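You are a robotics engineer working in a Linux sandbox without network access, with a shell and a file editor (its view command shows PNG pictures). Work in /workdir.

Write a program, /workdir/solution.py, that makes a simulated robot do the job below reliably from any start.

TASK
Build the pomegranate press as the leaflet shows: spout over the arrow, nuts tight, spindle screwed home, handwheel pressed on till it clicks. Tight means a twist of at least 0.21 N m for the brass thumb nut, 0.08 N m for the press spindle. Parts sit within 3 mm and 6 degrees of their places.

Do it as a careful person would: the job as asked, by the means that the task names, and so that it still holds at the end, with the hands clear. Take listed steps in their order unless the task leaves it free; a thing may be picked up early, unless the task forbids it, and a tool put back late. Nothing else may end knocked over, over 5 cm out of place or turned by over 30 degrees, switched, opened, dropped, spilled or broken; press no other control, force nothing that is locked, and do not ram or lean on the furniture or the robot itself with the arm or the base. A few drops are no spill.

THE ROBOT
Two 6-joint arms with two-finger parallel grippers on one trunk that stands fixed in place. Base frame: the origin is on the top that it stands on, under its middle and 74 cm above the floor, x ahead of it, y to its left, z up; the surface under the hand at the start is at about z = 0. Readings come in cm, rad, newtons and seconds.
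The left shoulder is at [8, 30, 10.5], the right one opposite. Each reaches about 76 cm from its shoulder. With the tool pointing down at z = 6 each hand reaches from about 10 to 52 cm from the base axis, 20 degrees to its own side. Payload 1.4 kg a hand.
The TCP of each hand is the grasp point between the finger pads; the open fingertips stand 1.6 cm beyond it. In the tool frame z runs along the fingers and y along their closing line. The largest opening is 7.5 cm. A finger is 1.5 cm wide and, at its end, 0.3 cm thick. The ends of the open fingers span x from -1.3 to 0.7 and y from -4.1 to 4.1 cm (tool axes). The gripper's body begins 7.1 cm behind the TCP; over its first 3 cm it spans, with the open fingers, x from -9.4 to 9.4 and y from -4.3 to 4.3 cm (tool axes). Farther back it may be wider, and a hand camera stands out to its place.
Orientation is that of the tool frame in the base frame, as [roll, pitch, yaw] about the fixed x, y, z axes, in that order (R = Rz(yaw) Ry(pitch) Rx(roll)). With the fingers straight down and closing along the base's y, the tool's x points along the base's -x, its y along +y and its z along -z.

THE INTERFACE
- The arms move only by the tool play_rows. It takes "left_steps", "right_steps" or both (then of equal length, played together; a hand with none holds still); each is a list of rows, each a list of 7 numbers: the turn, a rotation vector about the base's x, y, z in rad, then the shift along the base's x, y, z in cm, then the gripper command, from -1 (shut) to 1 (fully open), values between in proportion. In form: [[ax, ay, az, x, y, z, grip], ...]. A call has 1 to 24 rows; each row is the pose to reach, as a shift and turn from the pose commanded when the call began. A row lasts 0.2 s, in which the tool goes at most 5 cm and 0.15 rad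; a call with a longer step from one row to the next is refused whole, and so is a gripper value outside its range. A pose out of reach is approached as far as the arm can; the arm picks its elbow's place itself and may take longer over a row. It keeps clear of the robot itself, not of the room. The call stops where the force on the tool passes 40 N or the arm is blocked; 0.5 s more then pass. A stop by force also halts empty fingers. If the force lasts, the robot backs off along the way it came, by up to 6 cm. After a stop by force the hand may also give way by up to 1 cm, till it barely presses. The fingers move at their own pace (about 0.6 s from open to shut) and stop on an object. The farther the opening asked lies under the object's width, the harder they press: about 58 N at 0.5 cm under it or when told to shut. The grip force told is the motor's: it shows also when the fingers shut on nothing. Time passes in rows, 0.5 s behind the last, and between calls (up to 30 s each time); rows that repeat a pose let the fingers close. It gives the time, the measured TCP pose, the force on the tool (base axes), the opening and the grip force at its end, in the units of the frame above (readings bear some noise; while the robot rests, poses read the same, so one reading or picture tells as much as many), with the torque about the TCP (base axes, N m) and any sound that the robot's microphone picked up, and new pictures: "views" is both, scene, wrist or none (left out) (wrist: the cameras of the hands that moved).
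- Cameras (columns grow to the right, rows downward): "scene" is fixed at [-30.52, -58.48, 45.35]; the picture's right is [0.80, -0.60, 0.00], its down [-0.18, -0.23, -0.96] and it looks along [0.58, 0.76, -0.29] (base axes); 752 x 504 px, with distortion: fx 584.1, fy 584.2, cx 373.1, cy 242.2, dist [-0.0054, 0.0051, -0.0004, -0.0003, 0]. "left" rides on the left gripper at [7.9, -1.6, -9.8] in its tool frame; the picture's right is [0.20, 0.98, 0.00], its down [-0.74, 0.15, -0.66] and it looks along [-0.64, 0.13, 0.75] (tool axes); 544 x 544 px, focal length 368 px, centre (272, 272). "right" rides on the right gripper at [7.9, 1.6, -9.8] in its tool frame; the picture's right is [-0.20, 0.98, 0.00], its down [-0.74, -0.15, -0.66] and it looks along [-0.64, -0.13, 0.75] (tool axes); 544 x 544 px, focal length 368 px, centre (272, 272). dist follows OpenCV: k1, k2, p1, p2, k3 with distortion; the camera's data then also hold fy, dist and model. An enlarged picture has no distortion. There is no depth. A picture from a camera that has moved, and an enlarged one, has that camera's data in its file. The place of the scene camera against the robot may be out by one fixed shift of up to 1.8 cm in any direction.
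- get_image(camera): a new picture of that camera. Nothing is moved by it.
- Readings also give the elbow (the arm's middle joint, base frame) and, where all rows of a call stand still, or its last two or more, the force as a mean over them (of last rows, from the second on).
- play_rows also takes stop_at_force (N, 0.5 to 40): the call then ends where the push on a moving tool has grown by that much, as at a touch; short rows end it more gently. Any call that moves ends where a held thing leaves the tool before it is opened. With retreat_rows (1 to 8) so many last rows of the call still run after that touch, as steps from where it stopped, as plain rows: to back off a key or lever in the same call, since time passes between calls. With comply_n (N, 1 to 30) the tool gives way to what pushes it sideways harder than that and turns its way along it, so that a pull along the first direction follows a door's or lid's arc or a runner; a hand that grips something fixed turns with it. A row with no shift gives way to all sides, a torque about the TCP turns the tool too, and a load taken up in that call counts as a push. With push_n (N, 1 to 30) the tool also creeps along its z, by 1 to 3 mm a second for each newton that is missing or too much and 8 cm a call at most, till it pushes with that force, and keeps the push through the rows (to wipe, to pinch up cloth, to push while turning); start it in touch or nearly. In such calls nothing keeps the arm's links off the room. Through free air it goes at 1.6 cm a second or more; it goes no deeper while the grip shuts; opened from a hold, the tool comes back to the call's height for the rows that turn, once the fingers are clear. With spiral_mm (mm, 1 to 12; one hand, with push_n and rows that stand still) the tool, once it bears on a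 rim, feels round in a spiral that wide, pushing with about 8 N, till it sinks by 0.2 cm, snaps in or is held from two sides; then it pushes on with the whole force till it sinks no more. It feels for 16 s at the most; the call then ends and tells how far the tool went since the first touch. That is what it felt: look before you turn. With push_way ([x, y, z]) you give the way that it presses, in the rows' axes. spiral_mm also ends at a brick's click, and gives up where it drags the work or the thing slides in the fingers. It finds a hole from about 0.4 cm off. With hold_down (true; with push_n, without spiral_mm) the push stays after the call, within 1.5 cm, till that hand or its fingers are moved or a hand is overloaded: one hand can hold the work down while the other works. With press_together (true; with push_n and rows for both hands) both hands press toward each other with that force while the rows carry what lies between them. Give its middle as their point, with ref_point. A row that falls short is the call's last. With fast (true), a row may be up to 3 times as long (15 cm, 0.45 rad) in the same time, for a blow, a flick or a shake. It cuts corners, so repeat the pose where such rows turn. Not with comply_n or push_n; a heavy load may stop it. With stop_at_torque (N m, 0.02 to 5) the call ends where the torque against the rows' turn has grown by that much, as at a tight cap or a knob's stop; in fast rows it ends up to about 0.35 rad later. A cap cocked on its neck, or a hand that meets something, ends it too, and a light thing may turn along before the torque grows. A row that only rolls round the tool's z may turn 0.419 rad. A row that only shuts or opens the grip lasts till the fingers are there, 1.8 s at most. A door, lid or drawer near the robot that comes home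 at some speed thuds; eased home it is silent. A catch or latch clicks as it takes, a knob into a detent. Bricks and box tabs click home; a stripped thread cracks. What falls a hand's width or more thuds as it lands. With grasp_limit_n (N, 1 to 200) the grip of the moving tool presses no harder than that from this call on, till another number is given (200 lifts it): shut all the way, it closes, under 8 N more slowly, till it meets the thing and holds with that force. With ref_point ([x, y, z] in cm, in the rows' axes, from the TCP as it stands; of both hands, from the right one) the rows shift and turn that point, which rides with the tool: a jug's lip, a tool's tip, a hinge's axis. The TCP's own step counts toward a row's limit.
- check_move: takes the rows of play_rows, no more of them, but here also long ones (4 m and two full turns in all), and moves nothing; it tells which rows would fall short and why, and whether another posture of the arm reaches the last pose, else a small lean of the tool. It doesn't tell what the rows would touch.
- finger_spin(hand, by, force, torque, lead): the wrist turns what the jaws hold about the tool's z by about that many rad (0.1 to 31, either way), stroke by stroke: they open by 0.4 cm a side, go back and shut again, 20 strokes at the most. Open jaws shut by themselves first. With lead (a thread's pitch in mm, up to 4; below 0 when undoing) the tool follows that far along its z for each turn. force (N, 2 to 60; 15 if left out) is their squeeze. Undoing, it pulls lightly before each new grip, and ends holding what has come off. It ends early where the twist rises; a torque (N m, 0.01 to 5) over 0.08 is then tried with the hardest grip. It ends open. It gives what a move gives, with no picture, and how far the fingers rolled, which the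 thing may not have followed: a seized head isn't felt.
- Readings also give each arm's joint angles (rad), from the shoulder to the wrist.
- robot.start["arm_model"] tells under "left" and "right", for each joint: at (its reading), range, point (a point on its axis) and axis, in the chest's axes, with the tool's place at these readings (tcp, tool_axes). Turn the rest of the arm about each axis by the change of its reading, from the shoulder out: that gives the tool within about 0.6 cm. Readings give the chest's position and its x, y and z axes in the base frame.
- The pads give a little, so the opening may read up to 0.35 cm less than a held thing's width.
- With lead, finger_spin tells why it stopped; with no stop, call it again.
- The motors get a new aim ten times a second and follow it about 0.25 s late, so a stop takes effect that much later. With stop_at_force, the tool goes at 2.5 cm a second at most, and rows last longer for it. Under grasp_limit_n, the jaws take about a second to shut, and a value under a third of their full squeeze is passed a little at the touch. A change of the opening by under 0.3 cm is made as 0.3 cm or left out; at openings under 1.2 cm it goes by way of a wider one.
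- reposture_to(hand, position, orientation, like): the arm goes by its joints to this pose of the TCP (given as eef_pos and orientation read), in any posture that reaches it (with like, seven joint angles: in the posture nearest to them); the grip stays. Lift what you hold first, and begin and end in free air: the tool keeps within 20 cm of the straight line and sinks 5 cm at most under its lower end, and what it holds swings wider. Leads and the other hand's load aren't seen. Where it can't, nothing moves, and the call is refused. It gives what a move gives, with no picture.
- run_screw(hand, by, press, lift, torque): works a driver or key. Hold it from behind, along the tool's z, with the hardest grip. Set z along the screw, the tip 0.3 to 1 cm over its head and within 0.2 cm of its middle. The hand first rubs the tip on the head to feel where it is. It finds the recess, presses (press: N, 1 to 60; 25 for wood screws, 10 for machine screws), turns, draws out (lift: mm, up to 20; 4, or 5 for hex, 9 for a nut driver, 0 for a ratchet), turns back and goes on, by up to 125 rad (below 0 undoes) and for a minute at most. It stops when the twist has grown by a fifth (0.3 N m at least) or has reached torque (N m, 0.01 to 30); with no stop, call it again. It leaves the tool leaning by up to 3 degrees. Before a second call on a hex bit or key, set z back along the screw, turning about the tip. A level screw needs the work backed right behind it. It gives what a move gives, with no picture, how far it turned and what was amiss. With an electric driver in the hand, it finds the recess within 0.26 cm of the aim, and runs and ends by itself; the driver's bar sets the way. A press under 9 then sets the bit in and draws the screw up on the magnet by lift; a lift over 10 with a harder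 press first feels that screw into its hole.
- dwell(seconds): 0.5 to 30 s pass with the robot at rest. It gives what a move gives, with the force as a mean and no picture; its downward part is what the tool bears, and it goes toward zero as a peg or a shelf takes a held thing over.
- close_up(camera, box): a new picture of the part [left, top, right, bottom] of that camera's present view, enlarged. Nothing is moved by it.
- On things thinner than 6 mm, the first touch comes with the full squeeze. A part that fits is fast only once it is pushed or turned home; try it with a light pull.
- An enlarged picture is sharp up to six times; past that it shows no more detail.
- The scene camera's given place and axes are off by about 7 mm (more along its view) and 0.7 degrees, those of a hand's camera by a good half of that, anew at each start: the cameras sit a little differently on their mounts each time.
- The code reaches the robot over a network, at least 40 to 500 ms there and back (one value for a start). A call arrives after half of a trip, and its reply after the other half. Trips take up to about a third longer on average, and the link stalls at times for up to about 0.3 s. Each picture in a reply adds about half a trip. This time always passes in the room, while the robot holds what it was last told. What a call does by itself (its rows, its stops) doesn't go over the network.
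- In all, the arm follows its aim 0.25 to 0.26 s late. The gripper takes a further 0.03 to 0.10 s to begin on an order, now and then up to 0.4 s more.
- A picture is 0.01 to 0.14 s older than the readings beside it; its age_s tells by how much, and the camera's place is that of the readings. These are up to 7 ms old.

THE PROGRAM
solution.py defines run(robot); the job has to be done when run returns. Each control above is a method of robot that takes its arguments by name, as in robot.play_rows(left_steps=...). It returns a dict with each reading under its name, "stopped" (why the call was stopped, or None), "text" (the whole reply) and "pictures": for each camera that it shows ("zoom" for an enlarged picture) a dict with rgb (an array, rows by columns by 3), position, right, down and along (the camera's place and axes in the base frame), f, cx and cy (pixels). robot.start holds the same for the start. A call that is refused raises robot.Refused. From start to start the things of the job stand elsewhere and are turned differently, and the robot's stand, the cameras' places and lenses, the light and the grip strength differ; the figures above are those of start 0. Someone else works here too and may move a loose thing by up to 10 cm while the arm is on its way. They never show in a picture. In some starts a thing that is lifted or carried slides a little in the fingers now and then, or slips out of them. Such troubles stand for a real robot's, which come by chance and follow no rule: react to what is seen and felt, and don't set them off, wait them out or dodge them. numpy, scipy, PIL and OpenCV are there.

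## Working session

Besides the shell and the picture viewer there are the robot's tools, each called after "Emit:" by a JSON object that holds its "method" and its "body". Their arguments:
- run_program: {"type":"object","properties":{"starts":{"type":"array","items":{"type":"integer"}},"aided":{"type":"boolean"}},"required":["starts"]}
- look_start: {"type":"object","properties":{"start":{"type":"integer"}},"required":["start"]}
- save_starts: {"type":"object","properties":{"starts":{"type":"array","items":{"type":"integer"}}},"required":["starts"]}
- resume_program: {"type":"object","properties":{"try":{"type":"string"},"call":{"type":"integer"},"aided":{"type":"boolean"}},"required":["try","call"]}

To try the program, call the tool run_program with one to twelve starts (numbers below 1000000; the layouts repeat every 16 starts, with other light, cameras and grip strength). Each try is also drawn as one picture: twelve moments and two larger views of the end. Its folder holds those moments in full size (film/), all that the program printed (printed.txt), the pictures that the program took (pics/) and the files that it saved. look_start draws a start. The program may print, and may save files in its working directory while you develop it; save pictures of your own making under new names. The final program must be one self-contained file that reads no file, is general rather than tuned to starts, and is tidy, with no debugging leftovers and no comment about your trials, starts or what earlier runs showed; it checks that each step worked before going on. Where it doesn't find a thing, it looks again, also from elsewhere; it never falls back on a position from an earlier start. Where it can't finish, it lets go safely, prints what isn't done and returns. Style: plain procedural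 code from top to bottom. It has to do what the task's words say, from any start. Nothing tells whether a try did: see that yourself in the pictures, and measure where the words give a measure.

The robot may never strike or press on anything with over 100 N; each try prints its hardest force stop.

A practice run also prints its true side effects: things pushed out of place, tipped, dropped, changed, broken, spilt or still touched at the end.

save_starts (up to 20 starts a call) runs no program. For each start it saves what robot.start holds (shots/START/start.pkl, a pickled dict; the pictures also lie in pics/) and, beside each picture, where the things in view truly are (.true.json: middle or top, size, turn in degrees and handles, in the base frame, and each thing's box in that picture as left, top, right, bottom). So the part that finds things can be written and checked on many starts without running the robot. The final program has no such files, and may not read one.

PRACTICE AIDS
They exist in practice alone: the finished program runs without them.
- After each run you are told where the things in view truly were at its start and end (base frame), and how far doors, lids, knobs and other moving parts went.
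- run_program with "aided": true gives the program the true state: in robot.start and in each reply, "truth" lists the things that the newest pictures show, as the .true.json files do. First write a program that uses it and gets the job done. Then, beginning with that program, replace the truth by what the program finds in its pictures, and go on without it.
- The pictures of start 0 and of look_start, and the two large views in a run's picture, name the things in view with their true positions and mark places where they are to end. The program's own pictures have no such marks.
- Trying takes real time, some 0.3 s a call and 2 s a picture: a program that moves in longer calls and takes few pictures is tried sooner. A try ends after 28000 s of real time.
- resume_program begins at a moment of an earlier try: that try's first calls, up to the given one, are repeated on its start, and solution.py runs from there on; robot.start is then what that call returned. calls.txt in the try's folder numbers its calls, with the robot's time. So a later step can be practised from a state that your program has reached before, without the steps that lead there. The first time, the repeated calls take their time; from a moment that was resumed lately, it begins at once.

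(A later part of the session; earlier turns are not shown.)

```bash
cd /workdir; grep -vE "settle|fits" runs/018_start32/notes.txt | cut -c1-260
```

```text
493: resumed 493 0.04
493: plan bar 0 6.33 1.21 grasp [ 0.   -0.    0.   -0.08  0.    1.85] False
501: before grip [-0.    0.    0.    0.03 -0.06 -0.01]
504: in hand [-0.01 -0.01  0.01  0.12  0.01  0.01] 3.37
510: line up [-0.23 -0.24 -0.01] [ 0.01 -0.16 -0.01] T[29.6, 27.9, 21.5] y90.0 t13
515: line up [ 0.24 -0.09  0.06] [-0.02  0.11  0.09] T[29.9, 27.9, 20.9] y90.0 t11
520: line up [-0.01  0.23 -0.03] [-0.1  -0.    0.09] T[29.8, 28.0, 20.9] y90.0 t11
523: line up [-0.04  0.14 -0.21] [0.01 0.01 0.04] T[29.8, 27.9, 20.8] y90.0 t11
524: sink 0.10 [ 9.2  0.2 -0.1] [-0.08  0.08  0.02] T[29.9, 27.9, 19.8] y90.0 t9 F[-0.2, -0.3, 0.4] M[0.08, 0.07, 0.12] w3.37
525: sink 0.30 [ 1.43 -0.15 -0.08] [-0.07  0.03 -0.03] T[30.0, 27.9, 16.8] y90.0 t1 F[-1.6, -0.8, 0.7] M[-0.1, -0.05, 0.06] w3.37
526: sink 0 [ 1.54 -0.14 -0.25] [0.   0.04 0.02] T[30.0, 27.9, 16.8] y90.0 t1 F[2.4, -0.2, -0.9] M[-0.06, 0.1, -0.02] w3.37
529: RESULT bar [-0.01 -0.25 -0.14] [0.02 0.02 0.07] T[30.0, 27.9, 16.8] y90.0 t0 
529: DUMP state0529.pkl bar
529: plan washer 0 2.59 1.19 grasp [ 0.   -0.35  0.   -0.4   0.    1.26] False
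539: before grip [ 0.    0.    0.    0.01 -0.01 -0.11]
542: in hand [-0.   -0.    0.    0.    0.   -0.14] 2.13
547: line up [ 0.16  0.7  -0.  ] [ 0.01  0.06 -0.19] T[30.0, 37.3, 21.6] y-50.0 t1
550: line up [0.03 0.1  0.  ] [-0.01  0.06 -0.14] T[29.9, 37.3, 19.9] y-51.0 t1
554: line up [-0.19 -0.23 -0.  ] [-0.05  0.06  0.01] T[30.2, 37.3, 20.0] y-51.0 t1
555: SAYS the left tool went since the first touch [-0.11, 0.04, 0.05]
555: spiral {'push_n': 3, 'spiral_mm': 6} 954.10 F[6.6, -4.1, 5.5] M[0.05, 0.08, 0.05] w2.11 T[29.9, 37.2, 18.4] y-54.0 t7
555:  ["left joints allow a turn about the tool's z of: [2.094, -2.269]", 'the left tool went since the first touch: [-0.11, 0.04, 0.05]']
555: after (0.3, 0) [-2.96 -6.57 -0.  ] [-0.05  0.29  0.68]
561: line up [0.16 0.39 0.  ] [ 0.01  0.02 -0.08] T[29.7, 37.2, 19.9] y-51.0 t1
562: STOP play_rows stopped in row 2 (left hand): it sank and bears again, or is held from two sides; the commanded pose is now the measured one
562: SAYS the left tool went since the first touch [0.36, 0.08, -1.45]
562: SAYS stopped in row 2 (left hand) it sank and bears again, or is held from two sides; the commanded pose is now the measured one
562: spiral {'push_n': 3, 'spiral_mm': 6} 970.80 F[0.3, 0.6, 0.5] M[-0.01, 0.04, -0.01] w2.11 T[30.1, 37.2, 18.3] y-51.0 t1
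562:  ["left joints allow a turn about the tool's z of: [2.269, -2.094]", 'the left tool went since the first touch: [0.36, 0.08, -1.45]', 'stopped in row 2 (left hand): it sank and bears again, or is held from two sides; the commanded pose is now the measured
562: after (-0.3, 0) [-0.27 -0.14  0.  ] [0.1  0.06 0.69]
568: line up [0.05 0.16 0.  ] [-0.07 -0.13 -0.08] T[29.9, 37.3, 19.9] y-51.0 t1
570: line up [ 0.26 -0.16 -0.  ] [ 0.03 -0.01  0.07] T[29.9, 37.5, 20.0] y-52.0 t1
571: STOP play_rows stopped in row 2 (left hand): it sank and bears again, or is held from two sides; the commanded pose is now the measured one
571: SAYS the left tool went since the first touch [-0.18, -0.42, -1.4]
571: SAYS stopped in row 2 (left hand) it sank and bears again, or is held from two sides; the commanded pose is now the measured one
571: spiral {'push_n': 3, 'spiral_mm': 6} 997.20 F[0.4, 0.1, -0.7] M[-0.01, -0.02, -0.03] w2.11 T[30.0, 37.2, 18.4] y-52.0 t4
571:  ["left joints allow a turn about the tool's z of: [2.269, -2.094]", 'the left tool went since the first touch: [-0.18, -0.42, -1.4]', 'stopped in row 2 (left hand): it sank and bears again, or is held from two sides; the commanded pose is now the measure
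571: after (0, 0.3) [ 1.36 -4.55 -0.  ] [ 0.05 -0.08  0.69]
577: line up [ 0.28 -0.21 -0.  ] [ 0.05  0.06 -0.11] T[30.1, 37.0, 19.9] y-52.0 t1
578: STOP play_rows stopped in row 2 (left hand): it sank and bears again, or is held from two sides; the commanded pose is now the measured one
578: SAYS the left tool went since the first touch [0.0, 0.29, -1.41]
578: SAYS stopped in row 2 (left hand) it sank and bears again, or is held from two sides; the commanded pose is now the measured one
578: spiral {'push_n': 3, 'spiral_mm': 6} 1017.90 F[0.5, -0.4, 0.8] M[0.05, 0.03, -0.01] w2.11 T[30.1, 37.2, 18.3] y-52.0 t2
578:  ["left joints allow a turn about the tool's z of: [2.094, -2.094]", 'the left tool went since the first touch: [0.0, 0.29, -1.41]', 'stopped in row 2 (left hand): it sank and bears again, or is held from two sides; the commanded pose is now the measured 
578: after (0, -0.3) [-1.23 -0.01 -0.  ] [0.15 0.   0.68]
583: line up [-0.17  0.39  0.  ] [-0.06  0.08 -0.04] T[29.9, 37.3, 19.9] y-52.0 t1
586: line up [ 0.08  0.25 -0.  ] [-0.07 -0.01 -0.03] T[29.9, 37.2, 20.0] y-52.0 t1
587: SAYS the left tool went since the first touch [-0.07, 0.0, 0.0]
587: spiral {'push_n': 3, 'spiral_mm': 6} 1043.70 F[5.0, -1.3, 5.6] M[-0.01, 0.08, 0.07] w2.11 T[29.9, 37.2, 18.4] y-53.0 t4
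587:  ["left joints allow a turn about the tool's z of: [2.269, -2.269]", 'the left tool went since the first touch: [-0.07, 0.0, 0.0]']
587: after (0, 0) [-0.03 -5.07 -0.  ] [-0.06  0.15  0.67]
590: RESULT washer [ 0.73 -1.31  0.  ] [-0.04 -0.    0.12] T[29.9, 37.2, 17.8] y-53.0 t0 
590: DUMP state0590.pkl washer
590: plan washer 0 2.78 1.17 grasp [ 0.   -0.35  0.   -0.4   0.    1.26] False
601: before grip [ 0.    0.   -0.   -0.03  0.06 -0.01]
604: in hand [-0.   -0.01  0.   -0.18  0.   -0.09] 2.11
610: line up [ 0.04  0.02 -0.  ] [-0.06  0.04 -0.07] T[29.9, 18.9, 21.8] y-84.0 t1
613: line up [-0.01  0.28 -0.  ] [-0.03 -0.11  0.05] T[29.8, 18.7, 20.0] y-84.0 t1
615: line up [-0.15 -0.01 -0.  ] [ 0.   -0.09  0.  ] T[29.9, 18.7, 20.0] y-84.0 t1
617: line up [-0.08 -0.03 -0.  ] [ 0.01 -0.05 -0.01] T[29.9, 18.8, 20.0] y-84.0 t1
618: line up [-0.1  -0.03 -0.  ] [ 0.   -0.04  0.05] T[29.9, 18.8, 20.0] y-84.0 t1
619: SAYS the left tool went since the first touch [-0.06, -0.09, 0.01]
619: spiral {'push_n': 3, 'spiral_mm': 6} 1100.00 F[4.6, -2.8, 5.9] M[0.06, 0.0, 0.09] w2.11 T[30.0, 18.8, 18.5] y-82.0 t6
619:  ["left joints allow a turn about the tool's z of: [2.443, -1.92]", 'the left tool went since the first touch: [-0.06, -0.09, 0.01]']
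619: after (0, 0) [ 0.95 -6.38  0.  ] [-0.01 -0.13  0.8 ]
622: RESULT washer [ 0.   -0.99 -0.  ] [-0.04  0.01  0.18] T[29.9, 18.8, 17.8] y-82.0 t0 
622: DUMP state0622.pkl washer
622: plan nut 0 3.94 0.73 grasp [ 0.   -0.52  0.   -0.45  0.    1.78] False
633: before grip [ 0.   -0.   -0.   -0.11 -0.   -0.  ]
636: in hand [ 0.    0.   -0.   -0.18  0.   -0.03] 2.63
642: line up [-0.08  0.52  0.  ] [-0.05  0.06 -0.16] T[29.9, 37.2, 22.1] y137.0 t0
647: line up [0.46 0.16 0.  ] [ 0.04  0.12 -0.05] T[29.9, 37.3, 20.9] y137.0 t0
649: line up [ 0.13  0.19 -0.  ] [-0.02 -0.01 -0.04] T[30.0, 37.2, 20.9] y136.0 t1
649: DUMP state0649.pkl over
650: sink 0.30 [-0.25 -0.24  0.  ] [-0.04  0.04 -0.17] T[29.9, 37.2, 20.4] y136.0 t1 F[1.9, -0.1, 2.1] M[-0.03, 0.06, -0.04] w2.62
651: SAYS the left tool went since the first touch [0.0, -0.02, -0.13]
651: spiral {'push_n': 3, 'spiral_mm': 5} 1159.50 F[0.4, 3.1, 7.6] M[-0.16, 0.1, 0.02] w2.53 T[30.0, 37.2, 19.6] y127.0 t0
651:  ["left joints allow a turn about the tool's z of: [3.316, -1.047]", 'the left tool went since the first touch: [0.0, -0.02, -0.13]']
651: after [ 0.23 -6.23 -0.  ] [-0.07 -0.1   0.74]
652: after [ 0.39  0.03 -0.  ] [ 0.03 -0.    0.87]
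652: span 105.00
653: stroke 0 1165.60 [ 0.22 -0.25  0.71] T[30.0, 37.2, 19.6] y23.0 t0 F[-3.5, 4.0, 9.6] M[-0.61, 0.35, 0.14] w2.6
655: back T[30.0, 37.2, 19.6] y111.0 t0 F[-0.6, 2.2, 1.4] M[0.02, -0.07, -0.04] w4.0
656: seen [-0.67  3.25 -0.  ] [-1.19 -0.57 -0.11] 0.83
658: stroke 1 1179.40 [ 0.85  1.64 -0.23] T[30.0, 37.2, 19.6] y7.0 t0 F[-7.8, 4.7, 10.4] M[-0.07, -0.18, 0.16] w2.1
660: back T[30.0, 37.2, 19.6] y18.0 t0 F[-10.5, -0.1, 3.1] M[-0.12, -0.19, -0.2] w3.93
662: stroke 2 1192.60 [-2.    1.34 -1.69] T[30.0, 37.2, 19.6] y23.0 t0 F[-5.0, 2.7, 6.1] M[-0.01, -0.16, 0.04] w0.0
664: back T[30.0, 37.2, 19.6] y15.0 t0 F[-11.1, -4.4, 5.3] M[-0.24, -0.3, -0.37] w3.98
665: DUMP state0665.pkl stroke
666: stroke 3 1205.10 [-2.43  1.08 -1.69] T[30.0, 37.2, 19.6] y15.0 t0 F[-6.2, -2.1, 3.7] M[0.06, -0.03, 0.11] w0.0
668: back T[30.0, 37.2, 19.6] y8.0 t0 F[-8.8, -4.5, 8.6] M[-0.28, -0.28, -0.38] w3.98
669: seen [ 1.69 15.22 -0.  ] [-6.62  0.84 -1.59] -0.24
671: stroke 4 1218.80 [-2.14  1.8  -2.25] T[30.0, 37.2, 19.6] y8.0 t0 F[-9.7, 0.8, 9.0] M[0.05, -0.23, 0.08] w0.0
673: back T[30.0, 37.2, 19.6] y13.0 t0 F[-14.6, -8.1, 13.6] M[-0.13, -0.53, -0.45] w3.98
675: stroke 5 1231.20 [-2.38  1.78 -2.58] T[30.0, 37.2, 19.6] y13.0 t0 F[-8.9, 1.2, 7.1] M[0.03, -0.23, 0.11] w0.0
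677: back T[30.0, 37.2, 19.6] y-6.0 t0 F[-14.5, -8.5, 9.6] M[-0.09, -0.55, -0.38] w3.98
679: stroke 6 1243.30 [-2.43  1.86 -2.72] T[30.0, 37.2, 19.6] y-6.0 t0 F[-9.7, 0.6, 6.7] M[0.01, -0.36, 0.08] w0.0
681: back T[30.0, 37.2, 19.6] y-3.0 t0 F[-14.5, -7.1, 10.0] M[-0.14, -0.55, -0.43] w3.98
682: seen [ 1.68 17.04  0.  ] [-7.41  0.62 -2.39] -1.72
684: stroke 7 1256.70 [-2.3   2.05 -3.06] T[30.0, 37.2, 19.6] y17.0 t0 F[-9.2, 3.7, 12.3] M[-0.1, -0.35, -0.01] w0.0
686: back T[30.0, 37.2, 19.6] y20.0 t0 F[-13.8, -9.3, 17.1] M[-0.02, -0.69, -0.4] w3.98
688: stroke 8 1269.50 [-2.4   2.12 -3.31] T[30.0, 37.2, 19.6] y23.0 t0 F[-9.5, 0.1, 6.4] M[-0.02, -0.33, 0.09] w0.0
690: back T[30.0, 37.2, 19.6] y-17.0 t0 F[-15.2, -9.1, 13.0] M[-0.15, -0.72, -0.5] w3.98
692: stroke 9 1282.30 [-2.55  2.15 -3.45] T[30.0, 37.2, 19.6] y-17.0 t0 F[-11.5, 1.3, 6.4] M[0.0, -0.36, 0.11] w0.0
694: back T[30.0, 37.2, 19.6] y-53.0 t0 F[-12.7, -8.0, 15.9] M[-0.16, -0.71, -0.57] w3.98
695: seen [ 1.96 18.61  0.  ] [-8.02  0.63 -3.12] -2.53
697: stroke 10 1295.60 [-2.52  2.24 -3.82] T[30.0, 37.2, 19.6] y-24.0 t0 F[-10.5, 1.4, 10.1] M[-0.03, -0.49, 0.06] w0.0
699: back T[30.1, 37.2, 19.6] y-68.0 t0 F[-17.0, -7.4, 14.6] M[-0.13, -0.86, -0.57] w3.98
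701: stroke 11 1308.70 [-2.63  2.34 -3.98] T[30.1, 37.2, 19.6] y-55.0 t0 F[-9.1, 2.3, 11.3] M[-0.07, -0.46, 0.1] w0.0
703: back T[30.1, 37.2, 19.6] y-76.0 t0 F[-13.6, -10.7, 15.7] M[-0.09, -0.85, -0.63] w3.99
705: stroke 12 1322.60 [-3.08  2.48 -4.38] T[30.1, 37.2, 19.6] y-12.0 t0 F[-10.1, 3.1, 8.3] M[-0.21, -0.53, 0.13] w0.0
707: back T[30.1, 37.2, 19.6] y-60.0 t0 F[-16.1, -10.2, 11.6] M[-0.01, -0.85, -0.58] w3.99
708: seen [ 2.03 20.51  0.  ] [-8.89  0.59 -3.9 ] -3.25
710: STOP play_rows stopped in row 12 (left hand): the torque grew by the amount asked; the commanded pose is now the measured one
710: SAYS stopped in row 12 (left hand) the torque grew by the amount asked; the commanded pose is now the measured one
710: stroke 13 1336.40 [-1.16  5.03 -4.64] T[30.5, 37.4, 19.6] y-79.0 t0 F[0.4, 2.6, 3.3] M[0.02, 0.11, 0.07] w0.0
710: at -69.82
710: DUMP state0710.pkl stopped
713: back T[30.5, 37.4, 19.6] y-79.0 t0 F[-12.0, -7.1, 7.1] M[0.17, -0.64, -0.33] w3.95
```

```bash
cd /workdir; wc -l src/* dev/*.py; cat src/1_* src/2_* src/3_*
```

```text
   291 src/1_geometry.py
   120 src/2_parts.py
   117 src/3_state.py
   366 src/4_vision.py
   271 src/5_motion.py
   103 src/6_survey.py
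   341 src/7_handling.py
   116 src/8_assembly.py
    59 dev/ba.py
    70 dev/dimfit.py
    55 dev/dimfit2.py
    28 dev/dims.py
    15 dev/e1.py
    27 dev/e2.py
    33 dev/e3.py
    12 dev/e4.py
    17 dev/e5.py
     8 dev/e6.py
    16 dev/e7.py
    50 dev/e8.py
     6 dev/ed.py
    32 dev/errfit.py
    44 dev/exp_base.py
    22 dev/fake.py
    51 dev/fingerfit.py
   113 dev/geo.py
    69 dev/hooks.py
    35 dev/kin.py
    11 dev/mk.py
    45 dev/off.py
    68 dev/parts_with_D.py
    21 dev/replay.py
    18 dev/tools.py
    19 dev/truth.py
  2669 total
"""Builds the pomegranate press, step by step as its leaflet shows.

Every part is a small solid model whose edges are fitted to the pictures of the
hand cameras.  One Kalman filter holds the poses of the parts together with the
errors of the arms and of the camera mounts, so that each picture also corrects
the hand.  Lengths are in cm, angles in rad; poses are 4 x 4 matrices.
"""
import functools

import cv2
import numpy as np
from numpy.linalg import inv, norm
from scipy.sparse.csgraph import dijkstra
from scipy.spatial import ConvexHull
from scipy.spatial.transform import Rotation

DEG = np.pi / 180


# ---------------------------------------------------------------- poses

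def turn(axis, angle):
    """A turn about x, y or z (0, 1, 2); the angle may be an array."""
    i, j = (axis + 1) % 3, (axis + 2) % 3
    pose = np.zeros(np.shape(angle) + (4, 4)) + np.eye(4)
    pose[..., i, i] = pose[..., j, j] = np.cos(angle)
    pose[..., j, i], pose[..., i, j] = np.sin(angle), -np.sin(angle)
    return pose


def shift(x=0.0, y=0.0, z=0.0):
    """A shift; its parts may be arrays."""
    pose = np.zeros(np.shape(x + y + z) + (4, 4)) + np.eye(4)
    pose[..., 0, 3], pose[..., 1, 3], pose[..., 2, 3] = x, y, z
    return pose


def twist(six):
    """The pose of a rotation vector followed by a shift."""
    pose = shift(*six[3:])
    pose[:3, :3] = Rotation.from_rotvec(six[:3]).as_matrix()
    return pose


def untwist(pose):
    return np.concatenate([Rotation.from_matrix(pose[..., :3, :3]).as_rotvec(), pose[..., :3, 3]], -1)


def adjoint(pose):
    """Carries small twists from the pose's own frame into its parent's."""
    axes = pose[:3, :3]
    return np.block([[axes, np.zeros((3, 3))], [np.cross(pose[:3, 3], axes.T).T, axes]])


def carry(pose, points):
    return points @ np.swapaxes(pose[..., :3, :3], -1, -2) + pose[..., None, :3, 3]


def unit(vectors):
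    return vectors / (norm(vectors, axis=-1, keepdims=True) + 1e-12)


def tilt_of(pose):
    return np.arccos(np.clip(pose[..., 2, 2], -1, 1))


# ---------------------------------------------------------------- the arms

SIDES = {"left": 1.0, "right": -1.0}
JOINT_LOW = np.array([-2.583, -1.536, 0.035, -1.536, 0.035, -2.059])
JOINT_HIGH = np.array([3.019, 2.059, 3.054, 1.536, 3.107, 2.059])
UPPER_ARM, FOREARM, WRIST, HAND = 26.4, (24.5, 0, 6.0), 7.4, (4.4, 0, 16.63)
DOWN = turn(1, np.pi)
MOUNT = {"left": twist([-0.5995, -0.4878, 1.3024, 7.86, -1.625, -9.795]),
         "right": twist([-0.5147, -0.6324, 1.6887, 7.86, 1.625, -9.795])}


def links(side, joints):
    """Frames of the shoulder, the elbow, the forearm's end, the wrist and the tool."""
    sign, q = SIDES[side], np.moveaxis(joints, -1, 0)
    shoulder = shift(6, 30 * sign, 10.5) @ turn(2, -sign * q[0]) @ shift(2) @ turn(1, q[1])
    elbow = shoulder @ shift(z=UPPER_ARM) @ turn(1, q[2] - np.pi / 2)
    forearm = elbow @ shift(*FOREARM) @ turn(1, q[3] - np.pi / 2)
    wrist = forearm @ shift(z=-WRIST) @ turn(0, sign * (q[4] - np.pi / 2))
    return shoulder, elbow, forearm, wrist, wrist @ turn(2, sign * q[5]) @ DOWN @ shift(*HAND)


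def forward(side, joints):
    return links(side, joints)[-1]


def inverse(side, tool):
    """Joint angles for tool poses; nan where they are out of reach."""
    sign = SIDES[side]
    x, y, z = np.moveaxis(tool[..., :3, 3] - tool[..., :3, :3] @ HAND - [6, 30 * sign, 10.5], -1, 0)
    swing = np.arctan2(y, x)
    axes = turn(2, -swing) @ tool @ DOWN
    pitch = np.arctan2(axes[..., 0, 2], axes[..., 2, 2])
    out, up = np.hypot(x, y) - 2 + WRIST * np.sin(pitch), z + WRIST * np.cos(pitch)
    a, b, c = UPPER_ARM, norm(FOREARM), np.hypot(out, up)
    c = np.where((c < a + b - 0.15) & (c > 9) & (np.hypot(x, y) > 5), c, np.nan)
    shoulder = np.arctan2(out, up) - np.arccos((a * a + c * c - b * b) / (2 * a * c))
    elbow = np.pi - np.arccos((a * a + b * b - c * c) / (2 * a * b)) + np.arctan2(FOREARM[2], FOREARM[0])
    return np.stack([-sign * swing, shoulder, elbow, pitch + np.pi - shoulder - elbow,
                     np.pi / 2 - sign * np.arcsin(np.clip(axes[..., 1, 2], -1, 1)),
                     sign * np.arctan2(axes[..., 1, 0], axes[..., 1, 1])], -1)


def joint_room(joints):
    """How far the joints are from their nearest limit; below zero if out of reach."""
    room = np.minimum(joints - JOINT_LOW, JOINT_HIGH - joints) - [0.6, 0, 0, 0, 0.3, 0]
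    return np.nan_to_num(room.min(-1), nan=-1.0)


def tool_jacobian(side, joints):
    """The tool's twist, in its own frame, for each joint."""
    return untwist(inv(forward(side, joints)) @ forward(side, joints + 1e-5 * np.eye(6))).T / 1e-5


# ---------------------------------------------------------------- the gripper's shape

# Cuts through a finger in the tool frame: z, back x, front x, thickness.
FINGER = np.array([[1.56, -0.5, 0.58, 0.27], [0.0, -1.78, 0.67, 0.47], [-1.36, -2.9, 0.74, 0.66],
                   [-3.27, -4.5, 0.79, 1.4], [-5.0, -7.3, 0.82, 2.2], [-5.7, -8.6, 0.82, 2.6],
                   [-7.1, -8.6, 0.82, 2.6]])


@functools.lru_cache(maxsize=None)
def hand_balls(side, opening):
    """Balls (x, y, z, radius) that fill the gripper and its camera."""
    balls = []
    for z in (1.42, 1.05, 0.65, 0.2, -0.3, -0.85, -1.6, -2.5, -3.5, -4.6, -6.1):
        back, front, thick = (np.interp(-z, -FINGER[:, 0], FINGER[:, k]) for k in (1, 2, 3))
        radius, count = thick / 2, int((front - back - thick) / (0.25 + thick * 0.6)) + 2
        balls += [(x, sign * (opening / 2 + radius), z, radius) for sign in (1, -1)
                  for x in np.linspace(back + radius, front - radius, count)]
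    balls += [(x, y, -8.3, 1.8) for x in (-7.8, -5.5, -3.1, -0.8) for y in (-2.8, 0, 2.8)]
    balls += [(-4.4, 0, z, 3.7) for z in (-11.5, -14.0, -16.6)]
    balls += [(x, -0.2 * x * SIDES[side], z, r) for x, z, r in ((2.5, -12, 1.4), (5.5, -11.3, 1.4), (8.6, -10.6, 2.1))]
    return np.array(balls)


@functools.lru_cache(maxsize=None)
def hand_hulls(opening):
    """The gripper as convex pieces, each given by its planes."""
    pieces = [[(x, sign * (opening / 2 + y), z) for z, back, front, thick in FINGER[cuts]
               for x in (back, front) for y in (0, thick)]
              for sign in (1, -1) for cuts in ([0, 1, 2], [2, 3], [3, 4, 6])]
    pieces.append([(x, y, z) for x in (-9.4, 0.2) for y in (-4.7, 4.7) for z in (-5.8, -24)])
    return [np.unique(ConvexHull(piece).equations.round(5), axis=0) for piece in pieces]


def hidden_by_hand(opening, eye, points):
    """Which points the gripper hides from the eye; all in the tool frame."""
    hidden = np.zeros(len(points), bool)
    for planes in hand_hulls(round(opening, 1)):
        rate = (points - eye) @ planes[:, :3].T + 1e-9
        meet = (0.1 - planes[:, :3] @ eye - planes[:, 3]) / rate
        hidden |= np.where(rate < 0, meet, 0).max(1).clip(0) < np.where(rate > 0, meet, 1).min(1).clip(max=1)
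    return hidden


def finger_edges():
    """The outline of the wide open fingers as the hand's camera sees it: points and directions."""
    corners = np.array([[0.53, 0, 1.53], [0.59, 0.26, 1.57], [0.74, 0.66, -1.36], [0.8, 1.75, -4.1],
                        [-0.49, 0, 1.51], [-1.75, 0, 0.04], [-3.1, 0.06, -1.62]]) + [0, 3.75, 0]
    rows = [np.r_[(corners[a] + t * (corners[b] - corners[a])) * mirror, (corners[b] - corners[a]) * mirror]
            for a, b, count in ((0, 1, 2), (1, 2, 10), (2, 3, 14), (0, 4, 3), (4, 5, 8), (5, 6, 6))
            for t in (np.arange(count) + 0.5) / count for mirror in ([1, 1, 1], [1, -1, 1])]
    return np.c_[rows, np.ones(len(rows))]


# ---------------------------------------------------------------- solids

def slab(half_x, half_y, corner, low, high, hole=0.0, at=np.eye(4), edges="tbs", solid=True, bevel=0.04):
    """An upright prism with round corners and perhaps a round hole.

    edges names what shows in a picture: t top, b bottom, s sides, T and B the
    hole's top and bottom, c the top as the rim of a cut-out.
    """
    return dict(half=(half_x, half_y), corner=corner, low=low, high=high, hole=hole, at=at, edges=edges,
                solid=solid, bevel=bevel, middle=(at @ [0, 0, (low + high) / 2, 1])[:3],
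                radius=norm([np.hypot(half_x - corner, half_y - corner) + corner, (high - low) / 2]))


def disc(radius, low, high, **more):
    return slab(radius, radius, radius, low, high, **more)


def slab_distance(piece, points):
    """Signed distance of points, given in the slab's frame."""
    x, y, z = points[..., 0], points[..., 1], points[..., 2]
    u, v = np.abs(x) - piece["half"][0] + piece["corner"], np.abs(y) - piece["half"][1] + piece["corner"]
    flat = np.hypot(u.clip(0), v.clip(0)) + np.maximum(u, v).clip(max=0) - piece["corner"]
    if piece["hole"]:
        flat = np.maximum(flat, piece["hole"] - np.hypot(x, y))
    flat, tall = flat + piece["bevel"], np.maximum(piece["low"] - z, z - piece["high"]) + piece["bevel"]
    return np.hypot(flat.clip(0), tall.clip(0)) + np.maximum(flat, tall).clip(max=0) - piece["bevel"]


@functools.lru_cache(maxsize=None)
def outline(half_x, half_y, corner, step):
    """Points round a rectangle with round corners, with their outward normals."""
    points, normals = [], []
    for k, signs in enumerate(((1, 1), (-1, 1), (-1, -1), (1, -1))):
        centre = np.multiply(signs, (half_x - corner, half_y - corner))
        count = max(int(corner * np.pi / 2 / step + 0.7), 3 * (corner >= min(half_x, half_y)))
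        for angle in (k + (np.arange(count) + 0.5) / max(count, 1)) * np.pi / 2:
            normals.append(np.array([np.cos(angle), np.sin(angle)]))
            points.append(centre + corner * normals[-1])
        normal = np.array([np.cos((k + 1) * np.pi / 2), np.sin((k + 1) * np.pi / 2)])
        length = 2 * ((half_x, half_y)[k % 2] - corner)
        count = int(length / step + 0.7)
        for way in (np.arange(count) + 0.5) / max(count, 1) * length:
            normals.append(normal)
            points.append(centre + corner * normal + way * np.array([-normal[1], normal[0]]))
    return np.pad(np.reshape(points, (-1, 2)), ((0, 0), (0, 1))), np.pad(np.reshape(normals, (-1, 2)), ((0, 0), (0, 1)))


def slab_edges(piece, eye, step):
    """Edge samples that face the eye: point, direction and weight (outlines count more than creases)."""
    rows, corner, up = [np.zeros((0, 7))], piece["corner"], np.array([0.0, 0, 1])
    for letter in piece["edges"].replace("s", ""):
        size = (piece["hole"],) * 3 if letter in "TB" else (*piece["half"], corner)
        points, wall = outline(*size, step)
        face = -up if letter in "bB" else up
        points = points + up * piece["low" if letter in "bB" else "high"]
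        wall = wall if letter in "tb" else -wall
        along, view = np.cross(wall, face), unit(eye - points)
        least, most = np.sort([(view * wall).sum(1), view @ face], axis=0)
        out = unit(np.cross(along, view))
        out *= np.sign((out * (wall + face)).sum(1))[:, None]
        out[least > 0] = unit(wall + face)[least > 0]
        crease = 0.35 * (least > 0.08) if letter in "tb" else 0.7
        weight = np.where(least > 0, crease * (piece["bevel"] < 0.3), most > 0)
        rows.append(np.c_[points + piece["bevel"] * (out - wall - face), along, weight][weight > 0])
    if "s" in piece["edges"]:
        count = max(1, int((piece["high"] - piece["low"]) / step + 0.3))
        heights = np.interp(np.arange(count) + 0.5, (0, count), (piece["low"], piece["high"]))
        for signs in np.array([(1, 1), (-1, 1), (-1, -1), (1, -1)]):
            centre = signs * np.subtract(piece["half"], corner)
            view = eye[:2] - centre
            angles = np.arctan2(view[1], view[0]) + np.array([1, -1]) * np.arccos(min(1, corner / norm(view)))
            lines = [(out, 1.0) for out in np.c_[np.cos(angles), np.sin(angles)]
                     if min(out * signs) >= 0 and norm(view) > corner]
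            if corner < min(0.2, *piece["half"]) and min(view * signs) > 0.15 * norm(view):
                lines.append((unit(signs), 0.35))
            rows += [np.c_[np.tile(centre + corner * out, (count, 1)), heights, np.tile([0, 0, 1, weight], (count, 1))]
                     for out, weight in lines]
    return np.vstack(rows)


def hidden_by(solids, eye, points, grow):
    """Which points the slabs, grown a little, hide from the eye; all in the model's frame."""
    hidden = np.zeros(len(points), bool)
    for piece in solids:
        if piece["solid"] and len(points):
            frame = inv(piece["at"])
            start = carry(frame, eye[None])[0]
            rays, pad = carry(frame, points) - start + 1e-9, max(grow, 0)
            box = np.array([[-piece["half"][0], -piece["half"][1], piece["low"]], [*piece["half"], piece["high"]]])
            meet = (box[:, None] + [[[-pad]], [[pad]]] - start) / rays
            first = meet.min(0).max(1).clip(0)
            last = np.minimum(meet.max(0).min(1), 1 - (3 * pad + 0.02) / norm(rays, axis=1))
            near = np.flatnonzero((first < last) & ~hidden)
            ways = first[near, None] + (last - first)[near, None] * np.linspace(0.02, 0.98, 16)
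            hidden[near] = slab_distance(piece, start + ways[..., None] * rays[near, None]).min(1) < grow
    return hidden


def model_edges(solids, eye, step):
    """The edge samples of a model that the eye sees; all in the model's frame."""
    step, rows = 1.25 ** round(np.log(step) / np.log(1.25)), []
    for piece in solids:
        edges = slab_edges(piece, carry(inv(piece["at"]), eye[None])[0], step)
        rows.append(np.c_[carry(piece["at"], edges[:, :3]), edges[:, 3:6] @ piece["at"][:3, :3].T, edges[:, 6]])
    edges = np.vstack(rows)
    return edges[~hidden_by(solids, eye, edges[:, :3], -0.03)]


def model_balls(solids):
    """Balls (x, y, z, radius) that line a model's surface."""
    balls = []
    for piece in solids:
        if piece["solid"]:
            radius = min(*piece["half"], (piece["high"] - piece["low"]) / 2, 0.6)
            points, normals = outline(*piece["half"], piece["corner"], 1.2)
            low, high = piece["low"] + radius, piece["high"] - radius
            for z in np.linspace(low, high, int((high - low) / 1.2 + 1.7)):
                balls.append(np.c_[carry(piece["at"], points - radius * normals + [0, 0, z]), np.full(len(points), radius)])
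    return np.vstack(balls)


# ---------------------------------------------------------------- the parts

ROUND = 24      # a round part looks the same after any turn; it is planned in this many steps
# Ranges of log(red / green), log(green / blue) and log(green) against the gripper's grey.
RED, BLACK = [(0.45, 1.5), (-0.3, 0.2), (-1.0, 0.7)], [(-0.17, 0.15), (-0.2, 0.15), (-1.1, 0.35)]
STEEL, BRASS = [(-0.35, 0.17), (-0.2, 0.15), (-0.1, 1.8)], [(0.0, 0.6), (0.75, 1.7), (-0.4, 1.8)]
OAK, PINE = [(0.1, 0.65), (0.18, 0.72), (-0.6, 0.9)], [(-0.02, 0.28), (0.1, 0.45), (0.15, 1.6)]


def kind_of(solids, colour, folds=1, two_ended=False, rests=(), perch=0.03, share=0.5, painted=None):
    """A model with the turns about z that leave it alike (folds), the ways in which it can lie besides
    standing, how high it may perch on other things, the share of its edges that a picture has to show, and
    how many of its solids have the colour."""
    balls = model_balls(solids) if colour else np.zeros((1, 4))
    middle = (balls[:, :3].min(0) + balls[:, :3].max(0)) / 2
    alike = turn(2, np.arange(folds) * 2 * np.pi / folds)
    if two_ended:
        alike = np.vstack([alike, alike @ shift(z=2 * middle[2]) @ DOWN])
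    return dict(solids=solids, colour=colour, folds=folds, alike=alike, rests=[np.eye(4), *rests], perch=perch,
                share=share, balls=balls, skin=model_balls(solids[:painted])[:, :3] if colour else None,
                middle=middle, radius=(norm(balls[:, :3] - middle, axis=1) + balls[:, 3]).max())


def lying(height, tilt, along):
    """The pose of a part that is tipped over by tilt, with the point along its axis at this height."""
    return shift(z=height) @ turn(0, tilt * DEG) @ shift(z=-along)


def cut_out(half_x, half_y, corner, top, at):
    return slab(half_x, half_y, corner, top - 0.5, top, at=at, edges="c", solid=False, bevel=0)


def moved_by(solids, pose):
    return [dict(piece, at=pose @ piece["at"], middle=carry(pose, piece["middle"][None])[0]) for piece in solids]


POSTS = [shift(-9.2), shift(9.2)]
SLOTS = [turn(2, k * np.pi / 4) @ shift(y=4.4) for k in range(8)]
RACK_PLACES = [shift(x, y, 0.5) for x in (-6.75, -2.25, 2.25, 6.75) for y in (-2.4, 2.4)]
BLOCK_PLACES = [shift(0.6, y, 2.5) for y in (-2, 2)]
KINDS = {
    "base": kind_of([slab(11, 7.5, 2, 2.8, 4, bevel=0.15), slab(10.6, 7.1, 1.8, 0, 3, edges="")] + [piece for at in POSTS for piece in (
        disc(1.1, 3.9, 5.2, at=at, edges=""), disc(0.75, 5.2, 16, at=at, edges="ts"),
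        disc(0.4, 16, 19.6, at=at, edges="ts", bevel=0.1))]
                    + [slab(0.6, 0.3, 0.05, 4, 4.8, at=at @ shift(y=3.05), edges="") for at in SLOTS[1::2]], RED, 2, painted=1),
    "pan": kind_of([disc(7, 0, 2.15, hole=6.72, edges="tbsT"), disc(6.9, 0, 0.3, edges=""),
                    disc(0.55, 7, 9.4, at=shift(z=0.85) @ turn(0, np.pi / 2), edges="ts")]
                   + [slab(0.4, 0.35, 0.05, 0, 1.4, at=at @ shift(y=1.9), edges="") for at in SLOTS[1::2]], STEEL),
    "floor": kind_of([disc(5.7, 0, 1.65, hole=3.35, edges=""), disc(3.5, 0, 0.4, edges=""),
                      disc(5.7, 0, 1.75, hole=3.35, edges="tbsT", bevel=0.08, solid=False)]
                     + [cut_out(1.48, 0.43, 0.02, 1.65, at) for at in SLOTS], BLACK, 8),
    "stave": kind_of([slab(1.45, 0.385, 0.06, 0, 7.5, bevel=0.06)], OAK, 2, True, [lying(0.39, 90, 3.75)], perch=0.1),
    "hoop": kind_of([disc(5.56, 0, 1.8, hole=5.25, bevel=0.08), disc(5.5, 1.45, 1.8, hole=4.07, edges="T")], STEEL, ROUND),
    "plunger": kind_of([disc(3.85, 0, 1.3, bevel=0.1), disc(1.1, 1.3, 8.27, edges="ts")], PINE, ROUND,
                       rests=[lying(2.6, 111.5, 3.8)]),
    "bar": kind_of([slab(10.9, 1.7, 1.56, 0, 1.57, bevel=0.1), cut_out(0.65, 0.65, 0.65, 1.57, shift())]
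                   + [cut_out(0.49, 0.49, 0.49, 1.57, at) for at in POSTS], RED, 2),
    "washer": kind_of([disc(1.2, 0, 0.25, hole=0.43, edges="tbT")], STEEL, ROUND, True),
    "nut": kind_of([disc(1.38, 0.64, 2, hole=0.4, edges="tbsT"), disc(0.96, 0, 0.66, hole=0.4, edges="bsB")], BRASS, ROUND,
                   rests=[lying(1.38, 90, 1.2), lying(0, 180, 2)], perch=0.1),
    "spindle": kind_of([disc(0.6, 0, 4.4, edges="bs", bevel=0.12), disc(1.4, 4.4, 6), disc(0.5, 6, 7, edges="ts", bevel=0.08)],
                       STEEL, ROUND, rests=[lying(1.2, 80, 3.7)], perch=0.1),
    "wheel": kind_of([disc(3.56, 0, 0.86, hole=2.63, edges="tbTB", bevel=0.42), disc(2.8, 0.2, 0.7, edges=""),
                      disc(1.2, 0, 2.36, edges="ts", bevel=0.3)], BLACK, ROUND),
    "rack": kind_of([slab(9.5, 4, 1.05, 0, 1.9)], PINE, 2),
    "block": kind_of([slab(8.5, 4, 0.6, 0, 1.72), cut_out(0.68, 0.68, 0.68, 1.72, shift(5.75))]
                     + [slab(2, 0.3, 0.05, -0.8, 0, at=at, edges="") for at in BLOCK_PLACES], PINE),
    # Seen from the base: the leaflet behind it, the wall, and the other kit's housing and leaflet.
    "room": kind_of([slab(24, 15, 0.1, -3, 0, at=shift(y=21) @ turn(0, 63 * DEG) @ shift(y=15), edges=""),
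                     slab(22, 15, 0.1, -3, 0, at=shift(64, 21) @ turn(0, 63 * DEG) @ shift(y=15), edges=""),
                     slab(110, 3, 0.1, 0, 70, at=shift(10, 42), edges=""),
                     slab(8, 10, 1.2, 0, 10.5, at=shift(51, 13.5), edges="")], None),
}
for holder, part, places, colour in (("rack", "stave", RACK_PLACES, OAK), ("block", "washer", BLOCK_PLACES, PINE)):
    KINDS["full " + holder] = kind_of(KINDS[holder]["solids"] + [piece for place in places for piece in moved_by(
        KINDS[part]["solids"], place)], colour, KINDS[holder]["folds"])


def pinches(places, width, pitches, depths, free=35):
    """Ways to grip a part: rows of tool pose in the part's frame, width between the pads, and cost.

    At each place the pads close along y.  The tool is pitched about that line, at little cost up to free
    degrees, and the place lies depth beyond the TCP.
    """
    return [(place @ turn(1, -pitch * DEG) @ DOWN @ shift(0.35 - 0.3 * depth, 0, -depth), width,
             0.25 * (pitch / free) ** 2 + 1.2 * (depth - depths[0]) + cost)
            for place, cost in places for pitch in pitches for depth in depths]


def round_the_wall(radius, height, angles):
    return [(turn(2, angle * DEG) @ shift(0, radius, height) @ turn(2, flip), 0) for angle in angles for flip in (0, np.pi)]


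SLIGHT, STEEP, ALL_ROUND = range(-30, 31, 10), range(-40, 71, 10), range(-150, 151, 10)
GRASPS = {
    "pan": pinches(round_the_wall(6.86, 1.5, range(0, 360, 15)), 0.35, range(-45, 46, 15), (0.6, 0.9), 20),
    "floor": pinches(round_the_wall(4.5, 1.25, (0, 22.5)), 2.45, range(-40, 41, 10), (1.0, 1.25), 20),
    "stave": pinches([(shift(z=6.8), 0)], 0.77, STEEP, (0.5, 0.8, 1.1), 25)
             + pinches([(shift(z=6.5) @ turn(2, np.pi / 2), 1.5)], 2.9, ALL_ROUND, (0.8, 1.3), 70),
    "hoop": pinches(round_the_wall(4.78, 1.55, (0,)), 1.6, range(-40, 41, 10), (0.3, 0.6), 20),
    "plunger": pinches([(shift(z=z), 0) for z in (7.2, 6.2, 5.2)], 2.2, range(-110, 111, 10), (0.3, 0.8)),
    "bar": pinches([(shift(x, 0, 0.95), (x / 2.5) ** 2) for x in range(-6, 7)], 3.4, range(-60, 61, 10), (0.65, 0.9), 50),
    "washer": pinches([(shift(z=0.125), 0)], 2.4, STEEP, (1.0, 1.2, 1.35)),
    "nut": pinches([(shift(z=1.35), 0)], 2.76, ALL_ROUND, (0.6, 0.9), 50),
    "spindle": pinches([(shift(z=5.2), 0)], 2.8, ALL_ROUND, (0.5, 0.9), 50),
    "wheel": pinches([(shift(z=1.75), 0)], 2.4, STEEP, (0.85, 1.05, 1.25)),
}


def fitting(entry, rise, lift=3.0, drop=0.0, thread=0.0):
    """How a part goes in: from this high over its place it meets others, the hand comes from rise above and has
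    lifted it by lift, it is let go drop above its place, and its thread, if any, has this pitch."""
    return dict(entry=entry, rise=rise, lift=lift, drop=drop, thread=thread)


FITTINGS = {"pan": fitting(0.7, 5), "floor": fitting(1.85, 5), "stave": fitting(1.3, 9, 9), "hoop": fitting(1.45, 3.5),
            "plunger": fitting(6.6, 8.5, 5), "bar": fitting(3.6, 4.8), "washer": fitting(2.0, 3.2, drop=0.8),
            "nut": fitting(1.8, 3.3, thread=0.15), "spindle": fitting(3.2, 4.7, thread=0.2), "wheel": fitting(1.0, 2.5)}


# ---------------------------------------------------------------- what is known

WORLD = {}      # the robot, the filter's covariance and a few settings
ARMS = {}       # readings, commands and calibration of each arm
THINGS = []     # what has been found, each with its pose
WOBBLE = np.repeat([0.25 * DEG, 0.13], 3)       # the part of the hand's error that changes with posture


class Trouble(Exception):
    """A step has not worked."""


def add_states(spread):
    """Gives the filter further unknowns; returns where they begin."""
    count = len(WORLD["cov"])
    WORLD["cov"] = np.pad(WORLD["cov"], (0, len(spread)))
    WORLD["cov"][count:, count:] = np.diag(np.square(spread))
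    return count


def begin(robot):
    WORLD.update(robot=robot, cov=np.zeros((0, 0)), random=np.random.default_rng(0), keep_out=[], decoys=[])
    THINGS.clear()
    for side in SIDES:
        # Unknowns of an arm: joint offsets, wobble of the hand, place of the camera.
        first = add_states(np.r_[np.array([1.2, 1.2, 1.2, 2.5, 2.5, 3.0]) * DEG, WOBBLE, [0.4 * DEG] * 3, 0.3, 0.3, 0.5])
        read = read_pose(robot.start, side)
        ARMS[side] = dict(first=first, offsets=np.zeros(6), wobble=np.zeros(6), mount=MOUNT[side], load=None,
                          joints=inverse(side, read), seen_at=inverse(side, read), command=read, grip=7.5, opening=7.5,
                          lead=np.tile([0, 0.33 * DEG], (6, 1)), lead_cov=np.tile(np.diag([0.3 * DEG, 0.2 * DEG]) ** 2, (6, 1, 1)),
                          way=np.zeros(6), astray=False,
                          origin=robot.start["pictures"][side]["position"] - (read @ MOUNT[side])[:3, 3])


def read_pose(reply, side):
    pose = shift(*reply[side + "_eef_pos"])
    pose[:3, :3] = Rotation.from_euler("xyz", reply[side + "_orientation"]).as_matrix()
    return pose


def tool_at(side, joints=None):
    """Where the tool truly is at these joint readings (the present ones if none are given)."""
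    arm = ARMS[side]
    return forward(side, (arm["joints"] if joints is None else joints) + arm["offsets"]) @ twist(arm["wobble"])


def joints_for(side, tool):
    """The joint readings at which the tool truly has this pose."""
    return inverse(side, tool @ inv(twist(ARMS[side]["wobble"]))) - ARMS[side]["offsets"]


def pose_of(thing):
    """A held thing's pose is kept in the tool frame, any other in the base frame."""
    return tool_at(thing["hand"]) @ thing["pose"] if thing["hand"] else thing["pose"]


def middle_of(kind, pose):
    return carry(pose, KINDS[kind]["middle"][None])[0]


def spread_of(pose, tilt, spin, flat, tall):
    """Covariance of a pose in its own frame, from spreads along the axes of its parent frame."""
    axes = np.kron(np.eye(2), pose[:3, :3])
    return axes.T @ np.diag(np.square([tilt * DEG, tilt * DEG, spin * DEG, flat, flat, tall])) @ axes


def set_pose(thing, pose, cov, hand=None):
    """Starts a thing's pose afresh."""
    own = slice(thing["first"], thing["first"] + 6)
    WORLD["cov"][own] = WORLD["cov"][:, own] = 0
    thing.update(pose=pose, hand=hand, lost=False)
    loosen(thing, cov)


def loosen(thing, cov):
    """Makes a thing's pose less certain; the spin of a round thing is no unknown."""
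    own, free = slice(thing["first"], thing["first"] + 6), np.ones(6)
    free[2] = KINDS[thing["kind"]]["folds"] != ROUND
    WORLD["cov"][own, own] += cov * np.outer(free, free)


def add_thing(kind, pose, cov):
    THINGS.append(dict(kind=kind, first=add_states(np.zeros(6)), placed=False))
    set_pose(THINGS[-1], pose, cov)
    return THINGS[-1]


def tie(thing, pose, rates, hand=None):
    """Gives a thing a pose whose error follows the filter's other unknowns at these rates."""
    own, shared = slice(thing["first"], thing["first"] + 6), rates @ WORLD["cov"]
    shared[:, own] = shared @ rates.T
    WORLD["cov"][own], WORLD["cov"][:, own] = shared, shared.T
    thing.update(pose=pose, hand=hand)


def attach(anchor, kind, offset, spreads):
    """Adds a thing that lies at this offset from another, give or take the spreads."""
    thing = add_thing(kind, np.eye(4), np.zeros((6, 6)))
    tie(thing, anchor["pose"] @ offset, adjoint(inv(offset)) @ own_rates(anchor["first"]))
    loosen(thing, spread_of(thing["pose"], *spreads))
    return thing


def own_rates(first):
    return np.eye(len(WORLD["cov"]))[first:first + 6]


def things_of(kind):
    return [thing for thing in THINGS if thing["kind"] == kind and not thing["lost"]]


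def obstacles(ignore=()):
    """The solids and poses of the robot's body and of all known things that stand about."""
    return [(ROBOT_BODY, np.eye(4))] + [(KINDS[thing["kind"]]["solids"], thing["pose"]) for thing in THINGS
                                        if not (thing["hand"] or thing["lost"] or any(thing is other for other in ignore))]
```

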